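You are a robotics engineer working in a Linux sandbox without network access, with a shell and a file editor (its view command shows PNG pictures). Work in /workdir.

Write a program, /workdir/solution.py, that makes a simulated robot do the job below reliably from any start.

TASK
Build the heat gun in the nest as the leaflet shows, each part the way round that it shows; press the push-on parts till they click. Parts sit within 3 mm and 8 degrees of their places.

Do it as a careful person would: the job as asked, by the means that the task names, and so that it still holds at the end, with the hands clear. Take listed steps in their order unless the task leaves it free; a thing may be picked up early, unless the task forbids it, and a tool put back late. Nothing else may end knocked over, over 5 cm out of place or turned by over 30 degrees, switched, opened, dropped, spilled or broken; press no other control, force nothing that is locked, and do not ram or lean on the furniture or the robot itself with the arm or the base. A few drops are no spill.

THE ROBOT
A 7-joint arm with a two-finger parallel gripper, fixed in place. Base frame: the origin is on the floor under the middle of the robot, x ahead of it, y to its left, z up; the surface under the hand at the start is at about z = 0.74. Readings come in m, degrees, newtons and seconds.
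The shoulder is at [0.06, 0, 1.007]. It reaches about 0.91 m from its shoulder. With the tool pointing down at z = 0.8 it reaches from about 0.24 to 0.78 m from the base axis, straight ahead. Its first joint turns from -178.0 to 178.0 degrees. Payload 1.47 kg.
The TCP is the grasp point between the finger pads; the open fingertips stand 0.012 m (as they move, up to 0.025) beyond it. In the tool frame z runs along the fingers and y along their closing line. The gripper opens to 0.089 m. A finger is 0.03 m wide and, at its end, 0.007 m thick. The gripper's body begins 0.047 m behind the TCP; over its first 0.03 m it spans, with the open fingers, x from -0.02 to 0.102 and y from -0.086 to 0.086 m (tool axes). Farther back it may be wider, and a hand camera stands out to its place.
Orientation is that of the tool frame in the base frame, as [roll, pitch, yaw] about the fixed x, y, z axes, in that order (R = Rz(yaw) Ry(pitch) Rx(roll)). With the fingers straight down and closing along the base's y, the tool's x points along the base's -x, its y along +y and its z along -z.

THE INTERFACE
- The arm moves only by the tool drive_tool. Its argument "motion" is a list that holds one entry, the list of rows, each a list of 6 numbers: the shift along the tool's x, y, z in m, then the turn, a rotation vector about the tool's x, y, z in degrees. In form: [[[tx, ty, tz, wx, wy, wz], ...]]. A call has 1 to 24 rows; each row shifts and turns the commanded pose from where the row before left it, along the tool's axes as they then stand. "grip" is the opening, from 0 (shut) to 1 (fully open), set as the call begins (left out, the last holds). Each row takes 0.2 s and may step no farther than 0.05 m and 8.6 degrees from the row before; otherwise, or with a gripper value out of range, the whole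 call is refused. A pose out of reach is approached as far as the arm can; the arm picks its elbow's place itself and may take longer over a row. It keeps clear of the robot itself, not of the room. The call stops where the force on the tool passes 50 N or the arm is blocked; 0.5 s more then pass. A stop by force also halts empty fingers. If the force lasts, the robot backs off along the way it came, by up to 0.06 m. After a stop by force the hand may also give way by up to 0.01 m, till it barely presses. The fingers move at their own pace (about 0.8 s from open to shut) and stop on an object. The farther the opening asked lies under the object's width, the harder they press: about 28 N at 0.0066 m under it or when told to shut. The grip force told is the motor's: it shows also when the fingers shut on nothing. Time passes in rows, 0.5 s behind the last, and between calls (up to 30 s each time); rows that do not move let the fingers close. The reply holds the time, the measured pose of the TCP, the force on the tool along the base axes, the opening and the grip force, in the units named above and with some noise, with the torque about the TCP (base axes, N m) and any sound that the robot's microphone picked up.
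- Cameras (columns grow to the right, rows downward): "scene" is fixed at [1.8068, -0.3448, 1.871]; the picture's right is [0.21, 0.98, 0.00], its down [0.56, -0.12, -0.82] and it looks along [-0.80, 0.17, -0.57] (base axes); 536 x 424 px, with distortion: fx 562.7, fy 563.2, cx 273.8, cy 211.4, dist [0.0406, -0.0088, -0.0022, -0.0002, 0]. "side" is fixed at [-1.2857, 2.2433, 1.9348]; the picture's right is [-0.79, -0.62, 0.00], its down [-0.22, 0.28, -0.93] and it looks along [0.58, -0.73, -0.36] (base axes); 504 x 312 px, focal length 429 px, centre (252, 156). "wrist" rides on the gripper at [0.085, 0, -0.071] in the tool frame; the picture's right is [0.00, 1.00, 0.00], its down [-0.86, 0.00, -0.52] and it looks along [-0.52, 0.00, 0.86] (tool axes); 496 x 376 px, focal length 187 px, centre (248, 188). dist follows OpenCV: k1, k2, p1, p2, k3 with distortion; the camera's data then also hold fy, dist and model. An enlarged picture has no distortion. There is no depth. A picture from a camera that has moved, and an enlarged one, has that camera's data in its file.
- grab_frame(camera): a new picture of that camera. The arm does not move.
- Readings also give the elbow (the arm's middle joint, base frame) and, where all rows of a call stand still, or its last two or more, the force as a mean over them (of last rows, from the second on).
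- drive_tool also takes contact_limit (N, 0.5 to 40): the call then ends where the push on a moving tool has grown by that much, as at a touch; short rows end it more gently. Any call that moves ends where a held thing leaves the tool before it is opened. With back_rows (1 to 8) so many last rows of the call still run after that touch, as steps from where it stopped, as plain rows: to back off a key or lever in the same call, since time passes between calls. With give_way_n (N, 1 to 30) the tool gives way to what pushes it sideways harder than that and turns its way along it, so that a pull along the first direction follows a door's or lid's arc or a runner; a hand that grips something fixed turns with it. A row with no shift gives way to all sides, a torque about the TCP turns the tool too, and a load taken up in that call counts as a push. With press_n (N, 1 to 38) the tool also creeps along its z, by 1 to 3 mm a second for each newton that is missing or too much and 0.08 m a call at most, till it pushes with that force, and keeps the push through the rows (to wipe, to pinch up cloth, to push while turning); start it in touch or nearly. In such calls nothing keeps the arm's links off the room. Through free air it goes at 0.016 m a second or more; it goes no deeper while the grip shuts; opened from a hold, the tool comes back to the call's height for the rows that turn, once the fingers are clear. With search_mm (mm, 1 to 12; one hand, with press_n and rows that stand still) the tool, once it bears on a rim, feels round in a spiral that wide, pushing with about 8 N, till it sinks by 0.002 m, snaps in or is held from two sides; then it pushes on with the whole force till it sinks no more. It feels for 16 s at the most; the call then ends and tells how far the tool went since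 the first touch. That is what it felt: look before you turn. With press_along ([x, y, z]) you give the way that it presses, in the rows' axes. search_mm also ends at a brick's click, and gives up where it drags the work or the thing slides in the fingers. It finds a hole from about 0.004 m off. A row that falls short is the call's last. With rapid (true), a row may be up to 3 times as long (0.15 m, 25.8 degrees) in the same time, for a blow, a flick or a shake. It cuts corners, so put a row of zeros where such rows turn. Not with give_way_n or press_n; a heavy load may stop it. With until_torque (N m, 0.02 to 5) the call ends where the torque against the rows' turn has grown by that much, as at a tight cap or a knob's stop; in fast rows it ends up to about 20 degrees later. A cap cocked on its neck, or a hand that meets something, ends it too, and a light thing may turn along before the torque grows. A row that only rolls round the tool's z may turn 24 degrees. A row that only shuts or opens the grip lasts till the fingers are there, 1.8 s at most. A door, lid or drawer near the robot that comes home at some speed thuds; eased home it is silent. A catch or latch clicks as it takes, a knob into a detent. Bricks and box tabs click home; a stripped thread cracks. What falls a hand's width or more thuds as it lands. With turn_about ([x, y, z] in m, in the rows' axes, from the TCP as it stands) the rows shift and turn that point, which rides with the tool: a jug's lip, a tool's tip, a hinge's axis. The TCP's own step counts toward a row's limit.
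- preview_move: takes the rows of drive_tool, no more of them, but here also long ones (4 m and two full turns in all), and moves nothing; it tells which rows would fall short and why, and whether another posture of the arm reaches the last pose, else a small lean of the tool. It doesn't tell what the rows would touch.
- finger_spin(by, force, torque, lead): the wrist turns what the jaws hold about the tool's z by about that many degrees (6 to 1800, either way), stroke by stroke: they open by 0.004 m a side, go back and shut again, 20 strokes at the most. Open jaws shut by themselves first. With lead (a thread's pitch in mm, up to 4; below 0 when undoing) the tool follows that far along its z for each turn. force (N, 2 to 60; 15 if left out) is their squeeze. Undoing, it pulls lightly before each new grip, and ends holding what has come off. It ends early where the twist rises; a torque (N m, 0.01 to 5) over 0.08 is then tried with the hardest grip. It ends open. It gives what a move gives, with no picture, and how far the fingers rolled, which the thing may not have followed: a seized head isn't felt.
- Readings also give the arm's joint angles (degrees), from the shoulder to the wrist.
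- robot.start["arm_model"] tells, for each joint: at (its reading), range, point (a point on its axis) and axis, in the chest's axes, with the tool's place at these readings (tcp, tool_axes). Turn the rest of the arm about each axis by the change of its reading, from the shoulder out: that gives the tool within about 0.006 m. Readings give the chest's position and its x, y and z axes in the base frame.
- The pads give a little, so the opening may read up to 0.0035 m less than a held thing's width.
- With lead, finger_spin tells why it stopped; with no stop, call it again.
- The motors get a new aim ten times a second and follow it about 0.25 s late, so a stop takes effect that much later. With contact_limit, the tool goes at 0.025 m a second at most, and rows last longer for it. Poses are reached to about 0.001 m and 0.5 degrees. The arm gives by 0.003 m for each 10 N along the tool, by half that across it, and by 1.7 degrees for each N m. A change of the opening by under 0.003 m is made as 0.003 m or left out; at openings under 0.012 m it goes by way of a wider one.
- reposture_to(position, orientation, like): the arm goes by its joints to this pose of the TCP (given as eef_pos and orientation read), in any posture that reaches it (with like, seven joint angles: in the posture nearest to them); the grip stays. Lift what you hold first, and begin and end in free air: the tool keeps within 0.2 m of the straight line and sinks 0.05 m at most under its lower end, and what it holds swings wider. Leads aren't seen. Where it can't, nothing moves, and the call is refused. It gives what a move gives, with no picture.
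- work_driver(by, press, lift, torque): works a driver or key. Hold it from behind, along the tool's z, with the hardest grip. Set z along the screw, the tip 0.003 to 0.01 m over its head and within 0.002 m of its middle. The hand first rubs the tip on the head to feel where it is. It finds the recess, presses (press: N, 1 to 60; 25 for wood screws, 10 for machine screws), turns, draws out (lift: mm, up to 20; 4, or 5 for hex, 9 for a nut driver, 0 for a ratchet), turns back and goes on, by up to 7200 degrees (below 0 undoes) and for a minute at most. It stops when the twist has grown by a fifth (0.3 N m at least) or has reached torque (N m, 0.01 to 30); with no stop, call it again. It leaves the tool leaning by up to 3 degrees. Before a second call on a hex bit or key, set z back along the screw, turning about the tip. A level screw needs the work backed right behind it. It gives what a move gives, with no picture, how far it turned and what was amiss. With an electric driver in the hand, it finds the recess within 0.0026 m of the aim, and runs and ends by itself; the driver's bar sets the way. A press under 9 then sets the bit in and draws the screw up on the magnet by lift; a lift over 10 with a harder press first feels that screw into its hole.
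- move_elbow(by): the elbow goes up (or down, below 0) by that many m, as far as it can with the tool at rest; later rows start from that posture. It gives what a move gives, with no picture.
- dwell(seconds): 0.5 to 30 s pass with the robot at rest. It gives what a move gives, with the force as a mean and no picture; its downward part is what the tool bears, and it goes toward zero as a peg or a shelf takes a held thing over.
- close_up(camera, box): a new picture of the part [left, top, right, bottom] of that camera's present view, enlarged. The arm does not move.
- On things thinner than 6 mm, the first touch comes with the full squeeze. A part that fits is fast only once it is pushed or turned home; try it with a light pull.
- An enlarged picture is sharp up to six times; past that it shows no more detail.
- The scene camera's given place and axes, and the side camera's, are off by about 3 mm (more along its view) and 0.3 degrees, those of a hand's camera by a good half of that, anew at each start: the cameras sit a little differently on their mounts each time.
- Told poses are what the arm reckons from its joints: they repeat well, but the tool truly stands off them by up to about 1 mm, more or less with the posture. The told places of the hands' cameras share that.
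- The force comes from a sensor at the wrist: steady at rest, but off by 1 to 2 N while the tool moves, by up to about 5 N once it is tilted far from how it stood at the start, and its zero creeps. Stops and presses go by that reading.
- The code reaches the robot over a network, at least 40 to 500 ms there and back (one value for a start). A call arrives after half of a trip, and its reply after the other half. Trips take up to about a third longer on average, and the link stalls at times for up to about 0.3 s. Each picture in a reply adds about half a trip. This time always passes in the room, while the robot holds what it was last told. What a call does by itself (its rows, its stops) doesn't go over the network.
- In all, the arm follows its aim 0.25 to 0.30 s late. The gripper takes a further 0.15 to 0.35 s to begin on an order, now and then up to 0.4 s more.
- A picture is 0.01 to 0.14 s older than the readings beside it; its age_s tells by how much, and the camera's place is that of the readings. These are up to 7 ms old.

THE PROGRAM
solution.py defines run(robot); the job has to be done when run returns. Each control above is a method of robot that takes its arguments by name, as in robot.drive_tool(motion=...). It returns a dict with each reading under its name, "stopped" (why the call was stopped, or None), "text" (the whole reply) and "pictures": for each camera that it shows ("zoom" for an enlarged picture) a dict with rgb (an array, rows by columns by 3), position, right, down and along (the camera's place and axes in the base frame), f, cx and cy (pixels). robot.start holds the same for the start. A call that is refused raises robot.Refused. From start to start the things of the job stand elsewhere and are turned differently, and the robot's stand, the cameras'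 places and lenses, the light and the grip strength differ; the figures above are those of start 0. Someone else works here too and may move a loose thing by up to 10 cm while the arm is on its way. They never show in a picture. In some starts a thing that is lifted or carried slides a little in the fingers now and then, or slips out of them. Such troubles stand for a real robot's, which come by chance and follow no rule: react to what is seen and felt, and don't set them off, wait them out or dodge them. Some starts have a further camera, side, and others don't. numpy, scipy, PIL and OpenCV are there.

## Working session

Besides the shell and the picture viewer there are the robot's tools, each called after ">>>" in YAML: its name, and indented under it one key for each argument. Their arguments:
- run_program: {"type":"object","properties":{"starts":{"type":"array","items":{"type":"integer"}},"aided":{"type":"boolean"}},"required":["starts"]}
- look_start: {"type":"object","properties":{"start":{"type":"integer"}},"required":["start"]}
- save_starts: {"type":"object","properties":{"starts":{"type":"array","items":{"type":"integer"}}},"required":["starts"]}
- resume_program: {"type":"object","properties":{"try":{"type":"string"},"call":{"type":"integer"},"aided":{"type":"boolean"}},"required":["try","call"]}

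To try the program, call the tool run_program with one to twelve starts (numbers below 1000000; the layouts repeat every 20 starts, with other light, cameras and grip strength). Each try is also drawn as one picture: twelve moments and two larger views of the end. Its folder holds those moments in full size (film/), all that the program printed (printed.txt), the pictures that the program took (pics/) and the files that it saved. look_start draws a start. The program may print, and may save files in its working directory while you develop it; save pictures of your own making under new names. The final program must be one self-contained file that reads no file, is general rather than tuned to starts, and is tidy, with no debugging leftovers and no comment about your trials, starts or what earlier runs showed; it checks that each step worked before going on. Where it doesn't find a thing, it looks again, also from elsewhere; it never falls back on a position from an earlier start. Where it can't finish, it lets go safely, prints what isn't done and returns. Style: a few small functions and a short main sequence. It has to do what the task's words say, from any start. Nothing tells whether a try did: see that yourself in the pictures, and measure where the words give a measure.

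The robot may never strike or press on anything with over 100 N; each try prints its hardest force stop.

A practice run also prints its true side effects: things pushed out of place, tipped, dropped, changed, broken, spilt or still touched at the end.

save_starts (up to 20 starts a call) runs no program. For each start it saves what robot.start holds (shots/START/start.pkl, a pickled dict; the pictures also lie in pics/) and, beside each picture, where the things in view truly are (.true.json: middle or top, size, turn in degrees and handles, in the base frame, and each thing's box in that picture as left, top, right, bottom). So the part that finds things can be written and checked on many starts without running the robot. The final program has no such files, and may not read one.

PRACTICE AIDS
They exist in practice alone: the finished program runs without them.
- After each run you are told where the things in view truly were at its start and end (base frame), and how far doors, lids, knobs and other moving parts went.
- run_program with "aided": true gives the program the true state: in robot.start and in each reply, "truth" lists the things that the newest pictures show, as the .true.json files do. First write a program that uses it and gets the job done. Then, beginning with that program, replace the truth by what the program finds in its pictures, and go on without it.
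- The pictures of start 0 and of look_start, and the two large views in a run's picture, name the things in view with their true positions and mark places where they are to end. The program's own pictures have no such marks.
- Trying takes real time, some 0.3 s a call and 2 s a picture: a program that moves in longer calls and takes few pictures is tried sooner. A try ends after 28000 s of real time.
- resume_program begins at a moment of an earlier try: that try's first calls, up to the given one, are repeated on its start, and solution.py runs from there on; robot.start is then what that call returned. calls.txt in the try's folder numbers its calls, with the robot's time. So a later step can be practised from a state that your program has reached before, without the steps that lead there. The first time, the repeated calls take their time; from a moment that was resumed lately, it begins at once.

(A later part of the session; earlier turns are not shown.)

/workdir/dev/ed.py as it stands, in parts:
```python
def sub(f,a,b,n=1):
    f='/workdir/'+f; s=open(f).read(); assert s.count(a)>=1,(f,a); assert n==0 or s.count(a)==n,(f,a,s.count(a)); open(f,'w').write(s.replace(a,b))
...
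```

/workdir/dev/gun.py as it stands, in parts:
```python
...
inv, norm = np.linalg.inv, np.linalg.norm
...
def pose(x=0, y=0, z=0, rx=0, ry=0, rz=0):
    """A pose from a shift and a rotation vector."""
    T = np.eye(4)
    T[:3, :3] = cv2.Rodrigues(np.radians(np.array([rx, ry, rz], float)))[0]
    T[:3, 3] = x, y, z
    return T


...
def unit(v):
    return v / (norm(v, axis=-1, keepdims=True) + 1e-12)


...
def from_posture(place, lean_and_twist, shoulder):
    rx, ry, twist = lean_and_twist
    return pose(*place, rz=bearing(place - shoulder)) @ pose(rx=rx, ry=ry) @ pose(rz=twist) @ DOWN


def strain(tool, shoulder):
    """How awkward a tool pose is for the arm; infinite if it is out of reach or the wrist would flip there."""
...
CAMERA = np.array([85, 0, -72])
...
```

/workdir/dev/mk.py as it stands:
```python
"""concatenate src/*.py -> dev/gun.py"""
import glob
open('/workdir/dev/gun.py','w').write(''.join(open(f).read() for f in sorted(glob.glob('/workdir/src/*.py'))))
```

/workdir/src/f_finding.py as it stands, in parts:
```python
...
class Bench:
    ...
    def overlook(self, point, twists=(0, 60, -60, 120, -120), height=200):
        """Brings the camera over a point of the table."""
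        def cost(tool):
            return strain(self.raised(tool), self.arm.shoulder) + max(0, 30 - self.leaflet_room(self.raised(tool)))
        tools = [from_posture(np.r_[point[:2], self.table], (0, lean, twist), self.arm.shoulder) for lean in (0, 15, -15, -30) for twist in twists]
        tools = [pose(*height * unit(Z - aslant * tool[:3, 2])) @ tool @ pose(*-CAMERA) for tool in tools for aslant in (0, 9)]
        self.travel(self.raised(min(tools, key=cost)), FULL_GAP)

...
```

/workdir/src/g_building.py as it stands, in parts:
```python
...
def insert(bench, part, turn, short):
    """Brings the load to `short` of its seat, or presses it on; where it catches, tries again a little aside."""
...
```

```bash
cd /workdir; cat src/g_building.py
```

```text
# ---------------------------------------------------------------- building

SEARCH = [(0, 0), (0.8, 0), (-0.8, 0), (0, 0.7), (0, -0.7), (1.6, 0), (-1.6, 0), (1.1, 1.2), (-1.1, 1.2), (-1.1, -1.2), (1.1, -1.2)]


def measure_hold(bench):
    """Measures how the load sits in the fingers, and tells how far it has moved in them. Most likely it slides up or down."""
    arm, part = bench.arm, bench.arm.load
    view = arm.view(apply(arm.tool @ arm.held, part.shape.centre), 2 * part.shape.radius + 15)
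    tool = view.fingers[1]
    upright = tool @ swing(Z, -tool[2, :3] * [1, 0, 1])
    T, _ = locate(part.shape, tool @ arm.held, [view], (0.35, 0.2, 0.9, 0.5, 2, 0.5), (2, 0.5, 5, 1, 10, 1), bench.known(), upright)
    arm.held, before = inv(tool) @ T, arm.held
    return norm((arm.held - before) @ np.r_[part.shape.centre, 1])


def sight(bench, thing, goal, point, size, gap=None, sides=(0,)):
    """Measures a thing from overhead, on the way to a pose of the load (or of the bare tool), and again from there."""
    arm, views = bench.arm, []
    for side in sides:
        tool = goal @ inv(arm.held)
        aside = bench.raised(pose(*side * tool[:3, 1] - 75 * unit(tool[:3, 0] * [1, 1, 0])) @ tool)
        bench.travel(aside if strain(aside, arm.shoulder) < np.inf and bench.leaflet_room(aside) > 15 else bench.raised(tool), gap)
        views.append(arm.view(point, size))
    if arm.load:
        measure_hold(bench)
    bench.travel(goal @ inv(arm.held))
    if len(sides) == 1:
        views.append(arm.view(point, size))
    guess, slack, loose = thing.pose, (3, 3, 1, 0.5, 0.5, 5), (8, 8, 1, 0.5, 0.5, 10)
    if thing.seated and thing.name.endswith("half"):
        x, y, _, _, _, yaw = unpose(inv(bench.nest.pose) @ guess)
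        guess, slack, loose = bench.nest.pose @ pose(x, y, rz=yaw), (1.5, 1.5, 0.4, 0.25, 0.25, 1), (5, 5, 2, 2, 2, 3)
    elif thing.seated:
        slack, loose = (1.5, 1.5, 1, 1, 1, 1), (5,) * 6
    T, _ = locate(thing.shape, guess, views, slack, loose, bench.known(), bench.nest.pose)
    if max(match(view, thing.shape, T, bench.known()) for view in (views if thing.seated else views[-1:])) < 0.8 * SURE:
        raise Lost(thing)
    return T


def take(bench, part, move):
    """Looks at the part once more, and takes it up as planned."""
    arm, part.pose = bench.arm, move.source
    gap = open_gap(move.width, move.spread)
    rise = apply(part.pose, part.shape.corners)[:, 2].max() - apply(part.pose @ move.grasp, hand(gap))[:, 2].min()
    part.pose = sight(bench, part, pose(z=rise + 12) @ part.pose @ move.grasp, part.centre, 2 * part.shape.radius + 15, gap)
    tool = part.pose @ move.grasp
    arm.settle(pose(z=rise + 2) @ tool, Z)
    arm.line(tool, 3, contact_limit=6)
    if norm(arm.tool[:3, 3] - tool[:3, 3]) > 2.5:
        raise Trouble("the fingers met something")
    x, _, z, _, ry, _ = unpose(inv(arm.tool) @ tool)
    arm.grip(0)
    if not -4 < arm.gap - move.width < 1.5:
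        raise Trouble("the grip missed")
    arm.load, arm.held = part, pose(x, 0, z, 0, ry, 0) @ inv(move.grasp)
    part.origin, part.seated, part.clicked = part.pose, False, False


def let_go(bench, spread):
    arm, part = bench.arm, bench.arm.load
    part.pose, arm.load, arm.held = arm.tool @ arm.held, None, pose()
    arm.grip(open_gap(arm.gap, spread))


def lay_down(bench, goal):
    """Stands the load on the table or in the rack."""
    arm, part = bench.arm, bench.arm.load
    bench.travel(pose(z=35) @ goal @ inv(arm.held))
    measure_hold(bench)
    tool = goal @ inv(arm.held)
    for limit in 2.5, 5:
        if arm.tool[2, 3] > tool[2, 3] + 2:
            arm.line(pose(z=-1.5) @ tool, 3, contact_limit=limit)
    let_go(bench, 5.5)
    part.pose = goal


def way_in(bench, part):
    return bench.nest.pose[:3, :3] @ (-Z if part.push is None else part.push)


def entry(bench, part, turn, back):
    """The tool's pose that holds the load so far before its seat."""
    return pose(*-back * way_in(bench, part)) @ bench.seat(part) @ turn @ inv(bench.arm.held)


def line_up(bench, part, turn):
    """Brings the load over the place where it enters, and measures its base and the hold there."""
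    arm, base, way = bench.arm, bench.things[part.base], way_in(bench, part)
    above = pose(z=6 if way[2] < -0.5 else 45) @ entry(bench, part, turn, part.depth + 2) @ arm.held
    if part.base == "heater":
        seen = sight(bench, base, above, apply(base.pose, 105 * Z), 75, sides=(60, -60))
    elif part.name == "upper half":
        bench.travel(above @ inv(arm.held))
        seen = base.pose
    else:
        seen = sight(bench, base, above, apply(bench.seat(part), part.shape.centre) + 12 * way, max(120 if part.push is None else 75, 2 * part.shape.radius))
    bench.shift(base, seen)
    measure_hold(bench)


def lack(bench, part, turn):
    """How far the load still has to go to its seat."""
    return way_in(bench, part) @ (entry(bench, part, turn, 0) - bench.arm.tool)[:3, 3]


def offsets(bench, part):
    """Small shifts across the way in, to be tried in turn: first along the line of sight, where the eye is least sure."""
    way = way_in(bench, part)
    side = unit(np.cross(way, bench.arm.tool[:3, :3] @ (apply(bench.arm.held, part.shape.centre) - CAMERA)))
    return [pose(*a * np.cross(side, way) + b * side) for a, b in SEARCH]


def press_on(bench, part):
    """Presses the load onto its seat. True if it has clicked, or rests there and needs a harder push than the grip can give."""
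    arm, large = bench.arm, part.name == "upper half"
    with suppress(Lost):
        arm.press_home(way_in(bench, part), (10, 18) if large else (10, 20, 30, 38))
        return arm.clicked or large or part.push[2] and measure_hold(bench) > 1.5
    return True


def insert(bench, part, turn, short):
    """Brings the load to `short` of its seat, or presses it on; where it catches, tries again a little aside."""
    arm, way = bench.arm, way_in(bench, part)
    for aside in offsets(bench, part):
        arm.settle(aside @ entry(bench, part, turn, part.depth + 2), way)
        arm.line(aside @ entry(bench, part, turn, short - 0.7), 1.5, contact_limit=5)
        if part.push is None and lack(bench, part, turn) < max(short + 2.5, 5.5):
            return
        if part.push is not None and lack(bench, part, turn) < min(7.5, 0.3 * part.depth + 3.5):
            if press_on(bench, part):
                return
        arm.line(aside @ entry(bench, part, turn, part.depth + 3), 3)
        measure_hold(bench)
    raise Trouble(f"the {part.name} does not go in")


def follow_motor(bench):
    """Measures how far the motor, and with it the housing, has been pushed along."""
    motor = bench.things["motor"]
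    view = bench.arm.view(motor.centre, 70)
    T, _ = locate(motor.shape, motor.pose, [view], (3, 1, 0.2, 0.1, 0.1, 1), (8, 1.5, 0.2, 0.1, 0.1, 2), bench.known(), bench.nest.pose)
    bench.shift(bench.things["lower half"], T @ inv(motor.pose) @ bench.things["lower half"].pose)


def thread_wheel(bench, wheel, turn):
    """Slides the wheel onto the shaft. The light housing gives way rather than pushes back, so the eye tells how far it is on."""
    arm, way = bench.arm, way_in(bench, wheel)
    for aside in offsets(bench, wheel):
        arm.line(entry(bench, wheel, turn, wheel.depth + 3), 3)
        follow_motor(bench)
        measure_hold(bench)
        aside, rest = pose(z=0.3) @ aside, wheel.depth + 1
        arm.settle(aside @ entry(bench, wheel, turn, rest), way)
        for attempt in range(5):
            start, goal = (aside @ entry(bench, wheel, turn, back) for back in (rest, max(rest - 6, 1)))
            stir = 1.1 * (attempt == 1 and rest > wheel.depth - 3)
            rows = between(start, goal, 0.8 - 0.45 * stir)
            arm.follow([pose(*stir * (np.cos(0.7 * i) * Z + np.sin(0.7 * i) * np.cross(way, Z))) @ T for i, T in enumerate(rows)], contact_limit=3)
            follow_motor(bench)
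            rest, before = lack(bench, wheel, turn), rest
            if rest < 2.8:
                return
            if attempt and rest > before - 1.5:
                break
        arm.line(aside @ entry(bench, wheel, turn, wheel.depth + 3), 2)
        line_up(bench, wheel, turn)
    raise Trouble("the wheel does not go on")


def squeeze_wheel(bench):
    """Presses the wheel home with one finger on its hub and the other behind the vane ring."""
    arm, housing = bench.arm, bench.things["lower half"]
    grasp = min([pose(63.7, 0, 21.2, ry=-10) @ pose(rz=side) @ DOWN for side in (90, -90)], key=lambda T: strain(housing.pose @ T, arm.shoulder))
    bench.shift(housing, sight(bench, housing, housing.pose @ grasp @ pose(z=-35), apply(housing.pose, [70, 0, 0]), 130, 78.8))
    for along in 0, -1.2, 1.2:
        tool = housing.pose @ pose(along) @ grasp
        arm.settle(tool @ pose(z=-28), Z)
        arm.line(tool, 2, contact_limit=5)
        if arm.tool[2, 3] < tool[2, 3] + 4:
            arm.grip(0)
            arm.press_home(housing.pose[:3, 0], (4, 10, 18, 26, 34))
            arm.grip(78.8)
            break
    arm.line(arm.aim @ pose(z=-30), 3)
    true_up(bench, housing)


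def press_down(bench, part):
    """Presses a part home with the shut fingertips."""
    arm, top = bench.arm, apply(part.pose, (95, 0, 29) if part.name == "upper half" else part.shape.middle * 2)
    tool = from_posture(top + finger_tip(0) * Z, (0, 0, 0), arm.shoulder)
    bench.travel(pose(z=15) @ tool, 0.1)
    arm.line(pose(z=-3) @ tool, 1.5, contact_limit=5)
    arm.press_home(-Z, (20, 30, 38))


def true_up(bench, half):
    """Slides the housing back to its place in the nest if it has been pushed out of it."""
    def move_housing(T):
        bench.shift(housing, T)
        bench.shift(half, T)

    arm, housing = bench.arm, bench.things["lower half"]
    grasp = min([pose(43, 0, -6, rz=side) @ DOWN @ pose(z=-finger_tip(58)) for side in (0, 180)], key=lambda T: strain(bench.nest.pose @ T, arm.shoulder))
    for allowed in 1, 1.2, 1.5, 2.2:
        move_housing(sight(bench, half, pose(z=45) @ half.pose @ grasp, apply(half.pose, [70, -20, 0]), 170, 72))
        x, y, z, _, _, yaw = unpose(inv(bench.nest.pose) @ housing.pose)
        if max(abs(x), abs(y), abs(y + 3 * yaw), z - 1) < allowed:
            return
        arm.line(housing.pose @ grasp, 4, contact_limit=6)
        arm.grip(55)
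        arm.line(bench.nest.pose @ grasp, 1, contact_limit=8)
        arm.grip(66)
        move_housing(bench.nest.pose)
    raise Trouble("the housing does not sit in the nest")


def plan_seating(bench, part):
    goal, way = bench.seat(part), way_in(bench, part)
    path = [-back * way for back in (part.depth / 2, part.depth + 2)] if abs(way[2]) < 0.5 else []
    return plan_move(part, [goal @ T for T in part.alike], bench.relief(part.centre, part), bench.relief(goal[:3, 3], part),
                     bench.arm.shoulder, path, 6 * (part.push is None))


def ways_to_lay(part, keeping):
    """Ways to lay a part down, each as a cost, poses and yaws: righted, on another side, or, at the cost `keeping`, just turned round."""
    def way_off(T):
        return min(angle(T[2, :3], (part.seat @ U)[2, :3]) for U in part.alike)

    same = min([part.pose @ U for U in part.alike], key=lambda T: round(abs(T[2, 1]), 1))
    ways = [(keeping, [settled(part.shape, same)], range(120, 241, 30))]
    for rest, tilt in product(part.rests, (0, 15, 25, 35)):
        gain = way_off(same) - way_off(rest)
        if gain > 25 or part.turns == 1 and gain > -15 and angle(rest[2, :3], same[2, :3]) > 30:
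            ways.append((3 + way_off(rest) / 45 + tilt / 15 + 10 * (gain < 25), tipped(part.shape, rest, tilt), range(0, 360, 30)))
    return sorted(ways, key=lambda way: way[0])


def plan_turning(bench, part, keeping):
    """The best move that lays the part on a free spot."""
    here, shoulder, best = bench.relief(part.centre, part), bench.arm.shoulder, NO_MOVE
    for spot in islice(bench.free_spots(part), 2):
        there, swept = bench.relief(spot, part), bearing(spot - shoulder) - bearing(part.centre - shoulder)
        for cost, poses, yaws in ways_to_lay(part, keeping):
            move = plan_move(part, [pose(*spot, rz=swept + yaw) @ T for T in poses for yaw in yaws], here, there, shoulder)
            if move.merit - cost > best.merit:
                best = move._replace(merit=move.merit - cost)
            if best.merit > 0:
                return best
    return best


def lay_anew(bench, part, move):
    if move is NO_MOVE:
        raise Trouble(f"the {part.name} can't be taken up")
    take(bench, part, move)
    lay_down(bench, move.goal)
    part.pose = pose(*part.centre[:2], bench.table) @ settled(part.shape, part.pose)


def clear_muzzle(bench):
    """Moves aside the small parts that the gun's front end would come to hang over."""
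    planes = MUZZLE_ROOM.faces[0] @ inv(bench.nest.pose)
    for part in bench.parts:
        if not part.seated and part.name not in RACK_PLACES and (planes @ np.r_[part.centre, 1]).max() < part.shape.radius < 50:
            lay_anew(bench, part, plan_turning(bench, part, 0))


def build_in(bench, part):
    """Carries a part to its seat, or, if no grasp does that well, lays it down another way."""
    if part.name == "heater":
        clear_muzzle(bench)
    if part.name == "upper half" and norm(part.centre - bench.nest.centre) > 120:
        true_up(bench, bench.things[part.base])
    arm, move = bench.arm, plan_seating(bench, part)
    turning = plan_turning(bench, part, 10 if part.origin is None else 24) if move.merit < 1 else NO_MOVE
    if turning.merit >= move.merit:
        return lay_anew(bench, part, turning)
    take(bench, part, move)
    turn, arm.clicked = inv(bench.seat(part)) @ move.goal, False
    line_up(bench, part, turn)
    if part.name == "fan wheel":
        thread_wheel(bench, part, turn)
    else:
        insert(bench, part, turn, move.short)
    let_go(bench, 2.2)
    part.pose, part.seated, part.clicked = bench.seat(part), True, arm.clicked


def drive_home(bench, part):
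    """Presses a push-on part that has not clicked yet."""
    try:
        if part.name == "fan wheel":
            squeeze_wheel(bench)
        else:
            press_down(bench, part)
    finally:
        part.clicked = bench.arm.clicked


def check_seat(bench, part):
    """Looks whether a part sits in its place; if not, it counts as loose again."""
    if part.name.endswith("half") and part.done:
        return true_up(bench, part)
    tool, seat = from_posture(part.centre, (0, 0, bench.arm.twist_posture()[2].clip(-150, 150)), bench.arm.shoulder), bench.seat(part)
    tool[2, 3] = bench.nest.pose[2, 3] + 80
    T = sight(bench, part, tool, part.centre, 2 * part.shape.radius + 15, FULL_GAP)
    off = norm(apply(T, part.shape.centre) - apply(seat, part.shape.centre))
    tilt = angle(T[:3, 2], seat[:3, 2]) if part.turns == ROUND else norm(unpose(inv(T) @ seat)[3:])
    if off > 3 + 4 * part.clicked or tilt > 8 + 4 * part.clicked or not (part.done or part.name == "fan wheel"):
        part.pose, part.seated = T, False


def recover(bench, trouble, part):
    """Frees the hand after a mishap, and finds again what was lost."""
    arm, lost = bench.arm, getattr(trouble, "thing", part)
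    hints = []
    if arm.load is lost and isinstance(trouble, Lost):
        hints = [lost.origin]
        let_go(bench, 0)
    elif arm.load:
        lay_down(bench, arm.load.origin)
    else:
        arm.grip(open_gap(arm.gap, 2.2))
    arm.line(bench.raised(arm.aim))
    bench.find_again(lost, hints)


def fit_part(bench, part):
    """Builds a part in unless it is in already, checks it, and starts over after a mishap."""
    trouble = None
    for _ in range(9):
        try:
            if trouble:
                recover(bench, trouble, part)
            trouble = None
            bench.straighten()
            if not part.seated:
                build_in(bench, part)
            if part.seated and not part.done:
                drive_home(bench, part)
            if part.seated:
                check_seat(bench, part)
            if part.done:
                return
        except Trouble as mishap:
            trouble = mishap
    raise Hopeless(f"the {part.name} could not be fitted")


def stand_clear(bench):
    """Puts down whatever is in the hand, and lifts the hand away."""
    arm = bench.arm
    with suppress(Trouble):
        if arm.load:
            lay_down(bench, arm.load.origin)
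    with suppress(Trouble):
        if arm.load:
            arm.line(pose(z=-300) @ arm.aim, 5, contact_limit=4)
            let_go(bench, 5)
        arm.line(pose(z=40) @ bench.raised(arm.aim))


def run(robot):
    bench = Bench(Arm(robot))
    inner, outer = bench.parts[:12], bench.parts[12:]
    try:
        bench.survey()
        for part in 2 * inner + 2 * outer:  # each second round looks the work over
            fit_part(bench, part)
    except (Hopeless, Trouble) as reason:
        print(f"Stopped: {reason}. Not fitted:", ", ".join(part.name for part in bench.parts if not part.done))
    stand_clear(bench)
```

```bash
cd /workdir; for s in 14 9; do echo == $s; grep -E "TESTDROP|RESULT|!! (build_in|fit|recover|find|survey|look)|^  TRUTH|^  search" runs/039_start$s/log.txt | cut -c1-200 ; done; sed -n '/def droptest/,/^def [a-ce-z]/p' dev/dbg.py
```

```text
== 14
RESULT lower half ok 25
RESULT heater ok 37
    TESTDROP vane ring row 7/22 gun frame [394 65 78]
  !! build_in the vane ring is not where it was
  TRUTH vane ring [0.621, -0.326, 0.744] yaw -88.0 tilt 0 [0.74, 0.748]
  search vane ring 185 0.68 [620.5 -325.3 744.0]
  !! build_in the vane ring does not go in
  TRUTH vane ring [0.386, 0.215, 0.765] yaw 34.0 tilt 90 [0.73, 0.8]
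  search vane ring 284 0.61 [386.7 214.7 764.9]
RESULT vane ring ok 145
RESULT motor ok 25
    TESTDROP fan wheel row 13/23 gun frame [379 -143 76]
  !! build_in the fan wheel is not where it was
  search fan wheel 506 0.42 [558.4 263.5 762.3]
  !! build_in the fan wheel is not where it was
  search fan wheel 555 0.34 [686.3 171.9 762.3]
  search fan wheel 561 0.30 [437.3 330.9 762.3]
RESULT fan wheel FAILED not found: fan wheel
    TESTDROP air grille row 6/23 gun frame [382 67 77]
  !! build_in the air grille is not where it was
  search air grille 693 0.31 [662.4 -286.0 764.8]
  search air grille 693 0.70 [650.8 -299.4 743.0]
RESULT air grille ok 66
    TESTDROP trigger row 2/18 gun frame [-90 65 65]
  !! build_in the trigger is not where it was
  search trigger 753 0.31 [655.2 140.6 751.4]
  search trigger 753 0.81 [660.2 146.6 751.0]
  search trigger 753 0.59 [656.7 147.3 748.8]
  search trigger 753 0.46 [664.0 145.7 755.7]
  search trigger 753 0.50 [655.7 147.5 754.3]
  search trigger 753 0.40 [655.4 144.8 751.4]
RESULT trigger ok 93
    TESTDROP switch row 4/33 gun frame [-259 -110 69]
  !! build_in the switch is not where it was
  search switch 849 0.45 [521.6 114.5 747.9]
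  search switch 849 0.71 [518.3 110.6 752.9]
  search switch 849 0.70 [518.0 110.9 753.8]
RESULT switch ok 64
    TESTDROP board row 2/17 gun frame [43 110 63]
  !! build_in the board is not where it was
  search board 922 0.57 [658.8 -3.0 754.6]
  search board 922 0.56 [658.9 -1.0 756.1]
RESULT board ok 69
    TESTDROP cutout row 2/13 gun frame [-83 -139 69]
  !! build_in the cutout is not where it was
  search cutout 982 0.71 [427.6 132.1 753.9]
  search cutout 982 0.62 [426.9 133.6 751.9]
  search cutout 982 0.43 [434.3 135.9 745.9]
  search cutout 982 0.78 [427.6 132.1 754.0]
RESULT cutout ok 45
    TESTDROP inlet row 2/14 gun frame [-86 -23 69]
  !! build_in the inlet is not where it was
  search inlet 1024 0.33 [549.4 184.1 755.0]
  search inlet 1073 0.46 [633.0 128.2 751.9]
  search inlet 1073 0.46 [633.0 128.2 751.9]
  search inlet 1073 0.72 [635.7 126.5 748.4]
  search inlet 1073 0.72 [635.7 126.5 748.4]
  search inlet 1073 0.45 [638.2 131.5 755.0]
  search inlet 1075 0.37 [698.0 222.6 751.9]
  search inlet 1075 0.33 [697.7 222.7 751.9]
  search inlet 1075 0.48 [693.3 213.1 748.4]
  search inlet 1075 0.45 [693.4 212.9 748.4]
  search inlet 1075 0.42 [678.4 209.0 755.0]
  search inlet 1079 0.32 [620.1 357.3 755.0]
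  search inlet 1079 0.39 [621.9 360.8 751.9]
  search inlet 1079 0.39 [621.9 360.7 751.9]
  search inlet 1079 0.74 [637.2 356.1 748.4]
  search inlet 1079 0.74 [637.2 356.1 748.4]
  search inlet 1079 0.39 [648.3 353.4 755.0]
  !! build_in the fingers met something
  search inlet 1096 0.32 [634.1 120.7 755.0]
  search inlet 1096 0.46 [632.4 126.9 751.9]
  search inlet 1096 0.45 [632.4 126.9 751.9]
  search inlet 1096 0.75 [635.6 126.6 748.4]
  search inlet 1096 0.75 [635.6 126.6 748.4]
  search inlet 1096 0.35 [638.0 130.9 755.0]
  search inlet 1102 0.37 [621.1 359.9 751.9]
  search inlet 1102 0.37 [621.1 359.9 751.9]
  search inlet 1102 0.57 [641.5 354.7 748.4]
  search inlet 1102 0.56 [641.5 354.8 748.4]
  search inlet 1102 0.48 [643.9 353.7 755.0]
  !! build_in the fingers met something
  search inlet 1113 0.76 [635.7 126.6 748.8]
  !! build_in the fingers met something
  search inlet 1128 0.74 [635.7 126.5 749.2]
  !! build_in the fingers met something
  search inlet 1139 0.75 [635.8 126.7 749.4]
  !! build_in the fingers met something
  search inlet 1150 0.74 [635.7 126.5 748.8]
  !! build_in the fingers met something
  search inlet 1163 0.73 [635.7 126.6 748.5]
  !! build_in the fingers met something
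  search inlet 1178 0.75 [635.7 126.7 748.5]
  !! build_in the fingers met something
RESULT inlet FAILED the inlet could not be fitted
    TESTDROP capacitor row 2/24 gun frame [213 -226 68]
  !! build_in the capacitor is not where it was
  search capacitor 1211 0.62 [338.3 -161.4 753.9]
  search capacitor 1211 0.59 [338.7 -161.8 752.9]
  search capacitor 1211 0.42 [333.5 -165.3 745.9]
  search capacitor 1211 0.77 [338.2 -161.3 754.0]
  !! recover the arm was stopped on its way
  search capacitor 1221 0.60 [338.0 -161.6 753.9]
  search capacitor 1221 0.58 [338.3 -161.8 752.9]
  search capacitor 1221 0.43 [333.2 -165.4 745.9]
  search capacitor 1221 0.77 [338.0 -161.6 754.0]
RESULT capacitor ok 57
  !! build_in the upper half is not where it was
  search upper half 1268 0.78 [619.1 231.9 752.3]
RESULT upper half ok 53
    TESTDROP heat shield row 5/15 gun frame [364 11 82]
  !! build_in the heat shield is not where it was
  search heat shield 1325 0.34 [562.7 -211.7 767.6]
  search heat shield 1325 0.61 [541.9 -220.9 760.8]
  search heat shield 1325 0.33 [541.7 -222.1 763.2]
  !! build_in the heater is not where it was
  search heater 1349 0.56 [565.7 -126.3 794.2]
RESULT heat shield ok 76
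    TESTDROP nozzle row 13/17 gun frame [331 64 72]
  !! build_in the nozzle is not where it was
  search nozzle 1396 0.37 [409.1 -408.1 759.0]
  search nozzle 1398 0.64 [659.5 -289.6 759.0]
RESULT nozzle ok 51
    TESTDROP knob row 8/22 gun frame [358 -115 60]
  !! build_in the knob is not where it was
  search knob 1449 0.42 [459.4 -286.9 746.9]
  search knob 1449 0.60 [458.5 -284.8 750.9]
  search knob 1449 0.39 [457.2 -287.3 747.0]
RESULT knob ok 66
    TESTDROP grip pad row 4/21 gun frame [403 -140 58]
  !! build_in the grip pad is not where it was
  search grip pad 1516 0.36 [341.9 -292.3 745.2]
  search grip pad 1516 0.57 [343.1 -296.4 751.2]
  search grip pad 1516 0.58 [341.5 -286.0 745.6]
  !! build_in the grip missed
  search grip pad 1548 0.36 [389.5 -264.6 745.1]
  search grip pad 1551 0.38 [384.7 -264.3 745.2]
  search grip pad 1551 0.77 [388.8 -261.0 751.2]
  search grip pad 1551 0.38 [389.1 -266.1 745.6]
RESULT grip pad ok 102
== 9
  !! build_in the lower half is not where it was
  search lower half 93 0.56 [352.5 -250.9 752.1]
RESULT lower half ok 35
RESULT heater ok 40
    TESTDROP vane ring row 5/21 gun frame [436 56 78]
  !! build_in the vane ring is not where it was
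  TRUTH vane ring [0.573, -0.374, 0.773] yaw 177.0 tilt 90 [0.746, 0.8]
  search vane ring 178 0.38 [586.4 -361.3 871.9]
RESULT vane ring FAILED not found: vane ring
RESULT motor ok 23
    TESTDROP fan wheel row 9/26 gun frame [295 23 75]
  !! build_in the fan wheel is not where it was
  TRUTH fan wheel [-0.062, -0.346, 0.021] yaw 52.0 tilt 90 [-0.009, 0.05]
RESULT fan wheel FAILED not found: fan wheel
    TESTDROP air grille row 2/23 gun frame [503 47 79]
  !! build_in the air grille is not where it was
  TRUTH air grille [0.569, -0.387, 0.777] yaw -101.0 tilt 42 [0.756, 0.797]
  search air grille 490 0.41 [563.7 -403.1 774.0]
RESULT air grille FAILED not found: air grille
    TESTDROP trigger row 2/35 gun frame [4 -254 65]
  !! build_in the trigger is not where it was
  TRUTH trigger [0.094, 0.162, 0.057] yaw -10.0 tilt 0 [0.046, 0.069]
RESULT trigger FAILED not found: trigger
    TESTDROP switch row 2/24 gun frame [96 109 69]
  !! build_in the switch is not where it was
  TRUTH trigger switch [0.696, 0.137, 0.753] yaw 175.0 tilt 90 [0.74, 0.766]
  search switch 815 0.56 [723.3 122.0 747.9]
  search switch 815 0.69 [696.3 138.4 752.9]
  search switch 815 0.72 [696.2 137.2 753.7]
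RESULT switch ok 115
    TESTDROP board row 6/22 gun frame [-166 -184 64]
  !! build_in the board is not where it was
  TRUTH speed board [0.417, 0.16, 0.751] yaw 61.0 tilt 99 [0.736, 0.766]
  search board 917 0.41 [419.3 163.4 751.8]
  search board 917 0.65 [418.3 163.9 751.8]
  search board 917 0.33 [413.0 172.0 754.5]
  search board 917 0.31 [420.2 156.1 756.1]
  search board 917 0.48 [415.4 158.9 758.8]
  !! build_in the board can't be taken up
  search board 921 0.68 [418.2 164.1 751.8]
  !! build_in the board can't be taken up
  search board 926 0.65 [418.2 164.0 751.8]
  !! build_in the board can't be taken up
  search board 931 0.67 [418.2 163.8 751.8]
  !! build_in the board can't be taken up
  search board 936 0.66 [418.2 163.7 751.8]
  !! build_in the board can't be taken up
  search board 941 0.66 [418.3 163.9 751.8]
  !! build_in the board can't be taken up
  search board 946 0.64 [418.3 164.1 751.8]
  !! build_in the board can't be taken up
  search board 951 0.64 [418.2 163.8 751.8]
  !! build_in the board can't be taken up
RESULT board FAILED the board could not be fitted
  !! build_in the cutout is not where it was
  search cutout 961 0.31 [390.6 152.3 753.9]
  search cutout 964 0.36 [422.5 159.0 753.9]
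  search cutout 964 0.50 [417.0 161.2 751.9]
  search cutout 964 0.50 [415.5 155.1 745.9]
  search cutout 964 0.49 [406.3 161.0 754.0]
  !! build_in the cutout is not where it was
  search cutout 973 0.51 [424.4 151.0 745.9]
  !! build_in the cutout is not where it was
  search cutout 982 0.40 [414.7 156.0 745.9]
  search cutout 985 0.34 [406.8 160.6 753.9]
  search cutout 985 0.44 [393.9 152.5 751.9]
  search cutout 985 0.77 [391.9 144.2 745.9]
  search cutout 985 0.51 [391.3 152.3 754.0]
  !! build_in the fingers met something
  search cutout 999 0.76 [391.6 144.2 745.5]
  !! build_in the fingers met something
  search cutout 1014 0.73 [393.7 144.3 745.3]
  !! build_in the fingers met something
  search cutout 1026 0.75 [393.9 144.3 746.1]
    TESTDROP cutout row 16/40 gun frame [-116 -137 68]
  !! build_in the cutout is not where it was
  TRUTH ceramic cutout [0.463, 0.201, 0.746] yaw -88.0 tilt 90 [0.74, 0.752]
  search cutout 1046 0.35 [442.6 152.1 753.9]
  search cutout 1046 0.54 [430.8 163.0 751.9]
  search cutout 1046 0.56 [446.0 148.2 745.9]
  search cutout 1046 0.71 [448.9 148.3 754.0]
  !! build_in the cutout can't be taken up
  search cutout 1050 0.52 [444.3 150.3 745.9]
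  !! build_in the fingers met something
RESULT cutout FAILED the cutout could not be fitted
  !! build_in the fingers met something
  search inlet 1076 0.59 [446.9 149.3 755.4]
  !! build_in the fingers met something
  search inlet 1088 0.59 [447.0 148.9 755.3]
  !! build_in the fingers met something
  search inlet 1100 0.57 [447.0 149.1 755.6]
  !! build_in the fingers met something
  search inlet 1111 0.55 [447.2 149.0 755.4]
  !! build_in the fingers met something
  search inlet 1122 0.55 [446.9 149.1 755.4]
  !! build_in the fingers met something
  search inlet 1133 0.57 [446.9 148.8 755.2]
  !! build_in the fingers met something
  search inlet 1145 0.57 [447.2 149.0 755.7]
  !! build_in the fingers met something
  search inlet 1156 0.55 [446.8 149.2 755.3]
  !! build_in the fingers met something
RESULT inlet FAILED the inlet could not be fitted
    TESTDROP capacitor row 2/16 gun frame [-32 22 69]
  !! build_in the capacitor is not where it was
  TRUTH block capacitor [0.618, 0.142, 0.746] yaw 17.0 tilt 90 [0.74, 0.752]
  search capacitor 1229 0.34 [624.2 142.2 752.9]
  search capacitor 1229 0.71 [618.0 141.6 745.9]
  search capacitor 1229 0.35 [623.8 143.1 753.9]
  !! build_in the capacitor is not where it was
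  search capacitor 1252 0.37 [407.9 194.1 753.8]
  search capacitor 1255 0.35 [401.6 198.8 753.8]
  search capacitor 1255 0.35 [402.6 198.4 752.9]
  search capacitor 1255 0.77 [399.6 194.2 745.9]
  search capacitor 1255 0.35 [402.2 198.2 753.9]
RESULT capacitor ok 127
RESULT upper half ok 42
    TESTDROP heat shield row 5/15 gun frame [341 28 83]
  !! build_in the heat shield is not where it was
  TRUTH heat shield [0.385, -0.329, 0.768] yaw -128.0 tilt 99 [0.726, 0.81]
  search heat shield 1353 0.80 [384.4 -327.9 767.6]
  search heat shield 1353 0.30 [386.1 -330.7 760.7]
  search heat shield 1353 0.32 [385.7 -329.8 763.1]
RESULT heat shield ok 48
    TESTDROP nozzle row 24/29 gun frame [345 54 74]
  !! build_in the nozzle is not where it was
  TRUTH spot nozzle [0.663, -0.155, 0.755] yaw -79.0 tilt 110 [0.727, 0.782]
  search nozzle 1403 0.61 [653.3 -156.9 758.9]
RESULT nozzle ok 54
    TESTDROP knob row 2/17 gun frame [366 61 62]
  !! build_in the knob is not where it was
  search knob 1453 0.35 [578.7 -270.5 746.8]
  search knob 1453 0.53 [579.6 -266.7 750.9]
  search knob 1453 0.34 [578.1 -264.6 746.9]
RESULT knob ok 59
    TESTDROP grip pad row 10/27 gun frame [423 54 63]
  !! build_in the grip pad is not where it was
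  TRUTH grip pad [0.562, -0.336, 0.766] yaw 22.0 tilt 21 [0.748, 0.784]
  search grip pad 1509 0.40 [561.4 -345.5 856.0]
  search grip pad 1558 0.37 [473.9 121.0 751.1]
  search grip pad 1558 0.33 [461.0 120.5 745.6]
  !! build_in the grip pad is not where it was
  search grip pad 1609 0.41 [476.1 118.6 751.1]
  !! build_in the grip pad is not where it was
  search grip pad 1660 0.37 [477.2 120.8 751.1]
  search grip pad 1660 0.31 [461.4 120.6 745.6]
  !! build_in the fingers met something
  search grip pad 1673 0.33 [477.0 121.0 751.1]
  search grip pad 1673 0.30 [468.1 116.6 745.6]
  search grip pad 1711 0.45 [477.6 118.4 751.1]
  !! build_in the grip pad is not where it was
  search grip pad 1762 0.34 [473.6 120.7 751.1]
  search grip pad 1762 0.34 [468.4 121.3 745.6]
  search grip pad 1841 0.36 [473.3 120.5 751.1]
RESULT grip pad FAILED not found: grip pad
def droptest(robot,names=None,lo=.15,hi=.8,clear=False):
    """practice only: opens the hand during each part's first carry, to exercise the recovery"""
    rng=np.random.default_rng(int(abs(robot.start['eef_pos'][0]*1e4))+int(time.time())%1000); dropped=set()
    fo=gun.Arm.follow
    def follow(a,poses,**k):
        if a.load and a.load.name not in dropped and len(poses)>12 and not k and (names is None or a.load.name in names):
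            dropped.add(a.load.name); part=a.load
            G=[apply(inv(S['bench'].nest.pose)@T@a.held,part.shape.centre) for T in poses]
            ok=[i for i in range(2,len(poses)-3) if not(-70<G[min(i+3,len(G)-1)][0]<280 and -240<G[min(i+3,len(G)-1)][1]<100)] if clear else range(int(lo*len(poses)),int(hi*len(poses)))
            n=int(rng.choice(list(ok) or [2])); S['watch']=TN.get(part.name,part.name)
            m=max(1,n-20); fo(a,poses[:m]); fo(a,poses[m:n]) if n>m else 0
            a.load=None; a.drive(poses[n:n+2],grip=min(1,(a.gap+14)/88.8)); a.grip(0); a.load=part
            P('TESTDROP',part.name,f'row {n}/{len(poses)}','gun frame',f1(apply(inv(S['bench'].nest.pose)@a.tool@a.held,part.shape.centre),0)); raise gun.Lost(part)
        return fo(a,poses,**k)
    gun.Arm.follow=follow
    cu=robot.close_up
    class R2:
        start=robot.start; Refused=robot.Refused
        def __getattr__(s,n): return getattr(robot,n)
        def close_up(s,**k):
            r=cu(**k)
            for t in r.get('truth') or []:
                if t.get('name')==S.get('watch') and str(t.get('centre'))!=S.get('last'):
                    S['last']=str(t.get('centre')); P('TRUTH',t['name'],t.get('centre'),'yaw',t.get('yaw'),'tilt',t.get('tilt'),t.get('foot_top_z'))
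            return r
    fp=gun.fit_part; seen=set()
    def fit_part(b,p):
        if p.name in seen: return
        seen.add(p.name); t=S['n']
        try: fp(b,p); P('RESULT',p.name,'ok',S['n']-t)
        except gun.Hopeless as e:
            P('RESULT',p.name,'FAILED',e)
            if p.name in ('lower half','heater','motor','upper half'): raise
            gun.stand_clear(b); del b.things[p.name]; b.parts.remove(p)
        S['watch']=None
    gun.fit_part=fit_part
    whole(R2())
```

```bash
cd /workdir; cat dev/wrapper.py; cat dev/ed.py; cat dev/gv.py; sed -n 1,200p dev/dbg.py | cut -c1-220 | head -120
```

```text
import sys; sys.path.insert(0,'/workdir/dev')
from dbg import *
def run(robot): whole(robot)
def sub(f,a,b,n=1):
    f='/workdir/'+f; s=open(f).read(); assert s.count(a)>=1,(f,a); assert n==0 or s.count(a)==n,(f,a,s.count(a)); open(f,'w').write(s.replace(a,b))
def cut(f,a,b,new):
    f='/workdir/'+f; s=open(f).read(); i=s.index(a); j=s.index(b,i) if b else len(s); open(f,'w').write(s[:i]+new+s[j:])
import mk
from gun import *
import pickle,glob,time,tr
np.set_printoptions(precision=2,suppress=True,linewidth=170)
M15=pose(-.1,.22,2.43,.14,-.05,.04)
FS=finger_shape(88.8)
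def load(pat,mount=np.eye(4),wood=(0.1,-0.2)):
    vs=[]
    for f in sorted(glob.glob('/workdir/'+pat)):
        p=pickle.load(open(f,'rb')); T=p['tool'].copy()
        if abs(T[2,3])<10: T[:3,3]*=1000
        v=View(p,p.get('mount',mount),np.array(p.get('wood',wood)),(finger_shape(p['gap']) if 'gap' in p else FS,T)); v.name=f; v.tool=T; vs.append(v)
    return vs
def draw(v,items,sc=1,others=(),gamma=1):
    im=cv2.resize(np.ascontiguousarray(v.rgb[...,::-1]),None,fx=sc,fy=sc,interpolation=cv2.INTER_CUBIC)
    if gamma!=1: im=(255*(im/255.)**gamma).astype('uint8')
    for s,T in items:
        if T is None: continue
        p,n=v.seen(s,T,others)
        if len(p)<3: continue
        o,w=v.edge_offsets(v.project(p),n,max(.8,.15*v.f/norm(v.eye-p.mean(0))))
        for u,ww in zip(v.project(p),w):
            cv2.circle(im,tuple((((u+.5)*sc-.5)*16).astype(int)),12,(255,255,0) if ww>.4 else (255,0,255),-1,cv2.LINE_AA,4)
    return im
def sheet(ims,n,out='/workdir/v/a.png'):
    ims=list(ims); ims+=[ims[0]*0]*(-len(ims)%n)
    cv2.imwrite(out,np.vstack([np.hstack(ims[i:i+n]) for i in range(0,len(ims),n)]))
NAMES={'lower half':'lower housing half','heater':'heater cartridge','motor':'fan motor','switch':'trigger switch','board':'speed board','cutout':'ceramic cutout','inlet':'mains inlet','capacitor':'block capacitor','upper half':'upper housing half','nozzle':'spot nozzle','knob':'heat knob'}
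WOOD={0:(.07,-.16),2:(.075,-.11),5:(.12,-.2),13:(.11,-.2),19:(.135,-.28),6:(.093,-.2)}
things={t.name:t for t in [*fixtures(),*gun_parts()]}
def ld(run,n):
    d=pickle.load(open(glob.glob(f'/workdir/runs/{run}*/w/{n}.pkl')[0],'rb')); c=d['camera']
    v=View(dict(rgb=d['rgb'],f=d['f'],cx=d['centre'][0]+.5,cy=d['centre'][1]+.5,right=c[:3,0],down=c[:3,1],along=c[:3,2],position=c[:3,3]/1000),pose(),d['wood'],(finger_shape(round(d['gap'],1)),d['tool'])); v.d=d
    v.others=[(things[n].shape,T) for n,T in d['poses'].items() if T is not None]; return v
def delta(shape,T0,T,ax=np.eye(4)):
    F=pose(*apply(T0,shape.centre),*unpose(ax)[3:]); return unpose(inv(F)@T@inv(T0)@F)
"""dev wrapper: tracing, checkpoints"""
import sys,os,pickle,time,importlib,functools,traceback
sys.path.insert(0,'/workdir/dev')
import mk, gun
from gun import *
np.set_printoptions(precision=2,suppress=True,linewidth=200)
S=dict(n=0,pic=0,arm=None,bench=None,depth=0)
def P(*a):
    with open('log.txt','a') as f: f.write(' '*S['depth']+' '.join(str(x) for x in a)+'\n')
def f1(v,n=1): return '['+' '.join(f'{x:.{n}f}' for x in v)+']'
class Rob:
    def __init__(s,r): s.r=r; s.start=r.start; s.Refused=r.Refused
    def __getattr__(s,name):
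        f=getattr(s.r,name)
        def g(**k):
            try: r=f(**k)
            except s.r.Refused as e: P('REFUSED',name,e); raise
            S['n']+=1
            if name!='close_up':
                rows=np.array(k['motion'][0]) if 'motion' in k else np.zeros((0,6))
                opt={a:(round(b,3) if isinstance(b,float) else b) for a,b in k.items() if a not in ('motion','press_along')}
                if 'eef_pos' not in r: P(name,r['text']); return r
                extra=[l for l in r['text'].split('\n') if l.split(':')[0] not in ('time','eef_pos','orientation','contact_force','torque','finger_gap','grasp_force','joint angles','elbow','chest position','chest axes','
                P(f"#{S['n']} t{r['time']:.0f} {len(rows)}r {f1(rows[:,:3].sum(0)*1000)} {opt or ''} -> {f1(np.array(r['eef_pos'])*1000)} F{f1(r['contact_force'])} M{f1(r['torque'],2)} J{f1(r['joint angles'][2::2]+r['joi
            return r
        return g
def wrap_fn(obj,name,show):
    f=getattr(obj,name)
    @functools.wraps(f)
    def g(*a,**k):
        t=time.process_time(); r=f(*a,**k); show(r,time.process_time()-t,*a,**k); return r
    setattr(obj,name,g)
def trace(obj,name,label):
    f=getattr(obj,name)
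    def g(*a,**k):
        P('>',name,label(*a,**k)); S['depth']+=1
        try: return f(*a,**k)
        except gun.Trouble as e: P('!!',name,e); raise
        finally: S['depth']-=1
    setattr(obj,name,g)
def nameof(shape):
    return next((n for n,t in S['bench'].things.items() if t.shape is shape),'?')
def draw(v,items,others=()):
    im=np.ascontiguousarray(v.rgb[...,::-1])
    for s,T in items:
        p,n=v.seen(s,T,others)
        if len(p)<3: continue
        o,w=v.edge_offsets(v.project(p),n,max(.8,.15*v.f/norm(v.eye-p.mean(0))))
        for u,ww in zip(v.project(p),w): cv2.circle(im,tuple((u*16).astype(int)),12,(255,255,0) if ww>.4 else (255,0,255),-1,cv2.LINE_AA,4)
    return im
def on_view(v,t,arm,*a):
    S['pic']+=1; v.n=S['n']; os.makedirs('w',exist_ok=True); b=S['bench']
    pickle.dump(dict(rgb=v.rgb,f=v.f,centre=v.centre,camera=v.camera,tool=v.fingers[1],gap=arm.gap,wood=v.wood,mount=arm.mount,held=arm.held,load=arm.load and arm.load.name,poses={n:t.pose for n,t in b.things.items()}),o
def on_fit(r,t,shape,T,views,slack=None,reach=2,others=(),axes=np.eye(4)):
    if sys._getframe(2).f_code.co_name in ('search','<listcomp>','locate'): return
    c=apply(T,shape.centre); F=pose(*c,*unpose(axes)[3:]); d=unpose(inv(F)@r[0]@inv(T)@F)
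    P('fit',nameof(shape),[v.n for v in views][:4],f1(d,2),f'score {r[1]:.2f}',f1([gun.match(v,shape,r[0],others) for v in views[:4]],2))
    os.makedirs('fit',exist_ok=True)
    if len(views)<=3:
        for v in views: cv2.imwrite(f'fit/{v.n}.png',draw(v,[(shape,r[0])],others))
def on_plan(m,t,part,goals,here,there,sh,*a):
    if m is gun.NO_MOVE: P('plan',part.name,'NONE',f'{t:.1f}s'); return
    U=inv(S['bench'].nest.pose)@m.goal@m.grasp
    P('plan',part.name,f'{t:.1f}s merit {m.merit:.1f} w{m.width} spread {m.spread} short {m.short:.1f} tip',f1(apply(U,[0,0,finger_tip(m.width)])),'z',f1(U[:3,2],2),'x',f1(U[:3,0],2),'pick',f1(posture(m.source@m.grasp,sh
def on_search(r,t,thing,view,*a):
    if r[1]>.3: P('search',thing.name,view.n,f'{r[1]:.2f}',f1(apply(r[0],thing.shape.centre)))
wrap_fn(gun.Arm,'view',on_view); wrap_fn(gun,'fit',on_fit); wrap_fn(gun,'locate',lambda r,t,sh,T,vs,sl,lo,ot,ax:on_fit(r,t,sh,T,vs,sl,2,ot,ax)); wrap_fn(gun,'plan_move',on_plan); wrap_fn(gun,'search',on_search)
wrap_fn(gun,'calibrate',lambda r,t,sh,T,vs,fv:P('calibrated nest',f1(unpose(r[0]),2),'mount',f1(unpose(r[1]),2),f1([gun.match(v,sh,r[0],()) for v in vs],2),f1([gun.match(v,*v.fingers,()) for v in fv],2)))
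def on_line(r,t,arm,poses,**k):
    g=poses[-1]
    if S['bench'].nest.pose is not None and len(poses)>1 and norm(poses[-2][:3,3]-g[:3,3])<4: P('   lack(gun)',f1((apply(g,25*Z)-apply(arm.tool,25*Z))@(S['bench'].nest.pose[:3,:3]),2),f1(unpose(inv(arm.tool)@g)[3:],2))
wrap_fn(gun.Arm,'follow',on_line)
for n,f in list(vars(gun).items()):
    if n not in ('way_in','entry','lack','offsets','let_go') and callable(f) and hasattr(f,'__code__') and f.__code__.co_varnames[:1]==('bench',) and f.__code__.co_argcount:
        trace(gun,n,lambda b,*a,**k: getattr(a[0],'name','') if a else '')
_sh=gun.Bench.shift
def shift(b,th,T):
    if th.name=='lower half' and th.seated and sys._getframe(1).f_code.co_name!='_sh': P('housing at',f1(unpose(inv(b.nest.pose)@T)))
    _sh(b,th,T)
gun.Bench.shift=shift
ARM=('mount','wood','held','shoulder','camera','lens')
def checkpoint(name):
    b=S['bench']; a=b.arm
    st=dict(n=S['n'],arm={k:getattr(a,k) for k in ARM},load=a.load and a.load.name,table=b.table,top=b.top,things={n:(t.pose,t.seated,t.clicked) for n,t in b.things.items()})
    pickle.dump(st,open(f'cp_{name.replace(" ","_")}.pkl','wb')); P(f'== checkpoint {name} call {S["n"]}')
def begin(robot,cp=None):
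    sys.tracebacklimit=-2
    r=Rob(robot)
    if cp:
        st=pickle.load(open('/workdir/runs/'+cp,'rb')); r.start=dict(robot.start); r.start['pictures']={'wrist':st['arm']['lens']}
        if 'eef_pos' not in r.start or 'chest position' not in r.start: r.start.update(robot.dwell(seconds=0.5)); r.start['pictures']={'wrist':st['arm']['lens']}; st['n']+=1
    a=gun.Arm(r); b=gun.Bench(a); S['bench']=b
    if cp:
        for k,v in st['arm'].items(): setattr(a,k,v)
        S['n']=st['n']; b.table,b.top=st['table'],st['top']; a.load=st['load'] and b.things[st['load']]
        for n,(T,s,*c) in st['things'].items(): b.things[n].pose,b.things[n].seated,b.things[n].clicked=T,s,bool(c and c[0])
        if a.held is None or not a.load: a.held=pose()
        if cp<'018':
            b.nest.pose=b.nest.pose@pose(z=1)
            for p in b.parts:
                if p.seated: p.pose=b.nest.pose@p.seat
    return b
def whole(robot):
    sys.tracebacklimit=None; del sys.tracebacklimit
    r=Rob(robot); B=gun.Bench
    def mk_bench(a): S['bench']=B(a); return S['bench']
    gun.Bench=mk_bench
    fp=gun.fit_part
    def fit_part(b,p):
        if p is b.parts[0] and not p.seated: checkpoint('survey')
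        again=p.done; fp(b,p); checkpoint(p.name+' 2'*again)
    gun.fit_part=fit_part
    t=time.time()
    try: gun.run(r)
    except Exception: P('CRASH',traceback.format_exc()); print('CRASH, see log')
    finally: P(f'== end real {time.time()-t:.0f}s cpu {time.process_time():.0f}s')
TN={'lower half':'lower housing half','heater':'heater cartridge','motor':'fan motor','switch':'trigger switch','board':'speed board','cutout':'ceramic cutout','inlet':'mains inlet','capacitor':'block capacitor','upper h
def droptest(robot,names=None,lo=.15,hi=.8,clear=False):
    """practice only: opens the hand during each part's first carry, to exercise the recovery"""
    rng=np.random.default_rng(int(abs(robot.start['eef_pos'][0]*1e4))+int(time.time())%1000); dropped=set()
```

```bash
cd /workdir; cat > /tmp/e.py <<'E'
import sys; sys.path.insert(0,'/workdir/dev')
from ed import *
sub('src/f_finding.py','''        tools = [from_posture(np.r_[point[:2], self.table], (0, lean, twist), self.arm.shoulder) for lean in (0, 15, -15, -30) for twist in twists]
''','''        out = (point - self.arm.shoulder)[:2]
        place = np.r_[self.arm.shoulder[:2] + np.clip(norm(out), 230, 740) * unit(out), self.table]
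        tools = [from_posture(place, (0, lean, twist), self.arm.shoulder) for lean in (0, 15, -15, -30) for twist in twists]
''')
E
python /tmp/e.py; cat > /tmp/t.py <<'E'
import sys; sys.path.insert(0,'/workdir/dev')
from gv import *
sh=np.array([60,0,1007.])
for r in (150,200,230,260,300,600,700,740,780,820):
  for h in (200,230,330):
    place=np.r_[60+r,0,740]
    tools=[from_posture(place,(0,lean,tw),sh) for lean in (0,15,-15,-30) for tw in (0,60,-60,120,-120)]
    tools=[pose(*h*unit(Z-a*t[:3,2]))@t@pose(*-CAMERA) for t in tools for a in (0,9)]
    s=[strain(t,sh) for t in tools]; print(r,h,round(min(s),2),np.argmin(s))
E
python /tmp/t.py; cp dev/wrapper.py solution.py
```

```text
150 200 0.42 6
150 230 0.42 6
150 330 0.42 6
200 200 0.26 2
200 230 0.26 2
200 330 0.26 2
230 200 0.24 2
230 230 0.24 2
230 330 0.24 2
260 200 0.0 0
260 230 0.0 0
260 330 0.0 0
300 200 0.0 0
300 230 0.0 0
300 330 0.0 0
600 200 0.0 0
600 230 0.0 0
600 330 0.0 0
700 200 0.0 0
700 230 0.0 0
700 330 0.0 0
740 200 0.0 0
740 230 0.0 0
740 330 0.9 20
780 200 0.9 20
780 230 0.9 20
780 330 0.9 21
820 200 0.9 21
820 230 0.9 21
820 330 0.9 21
```

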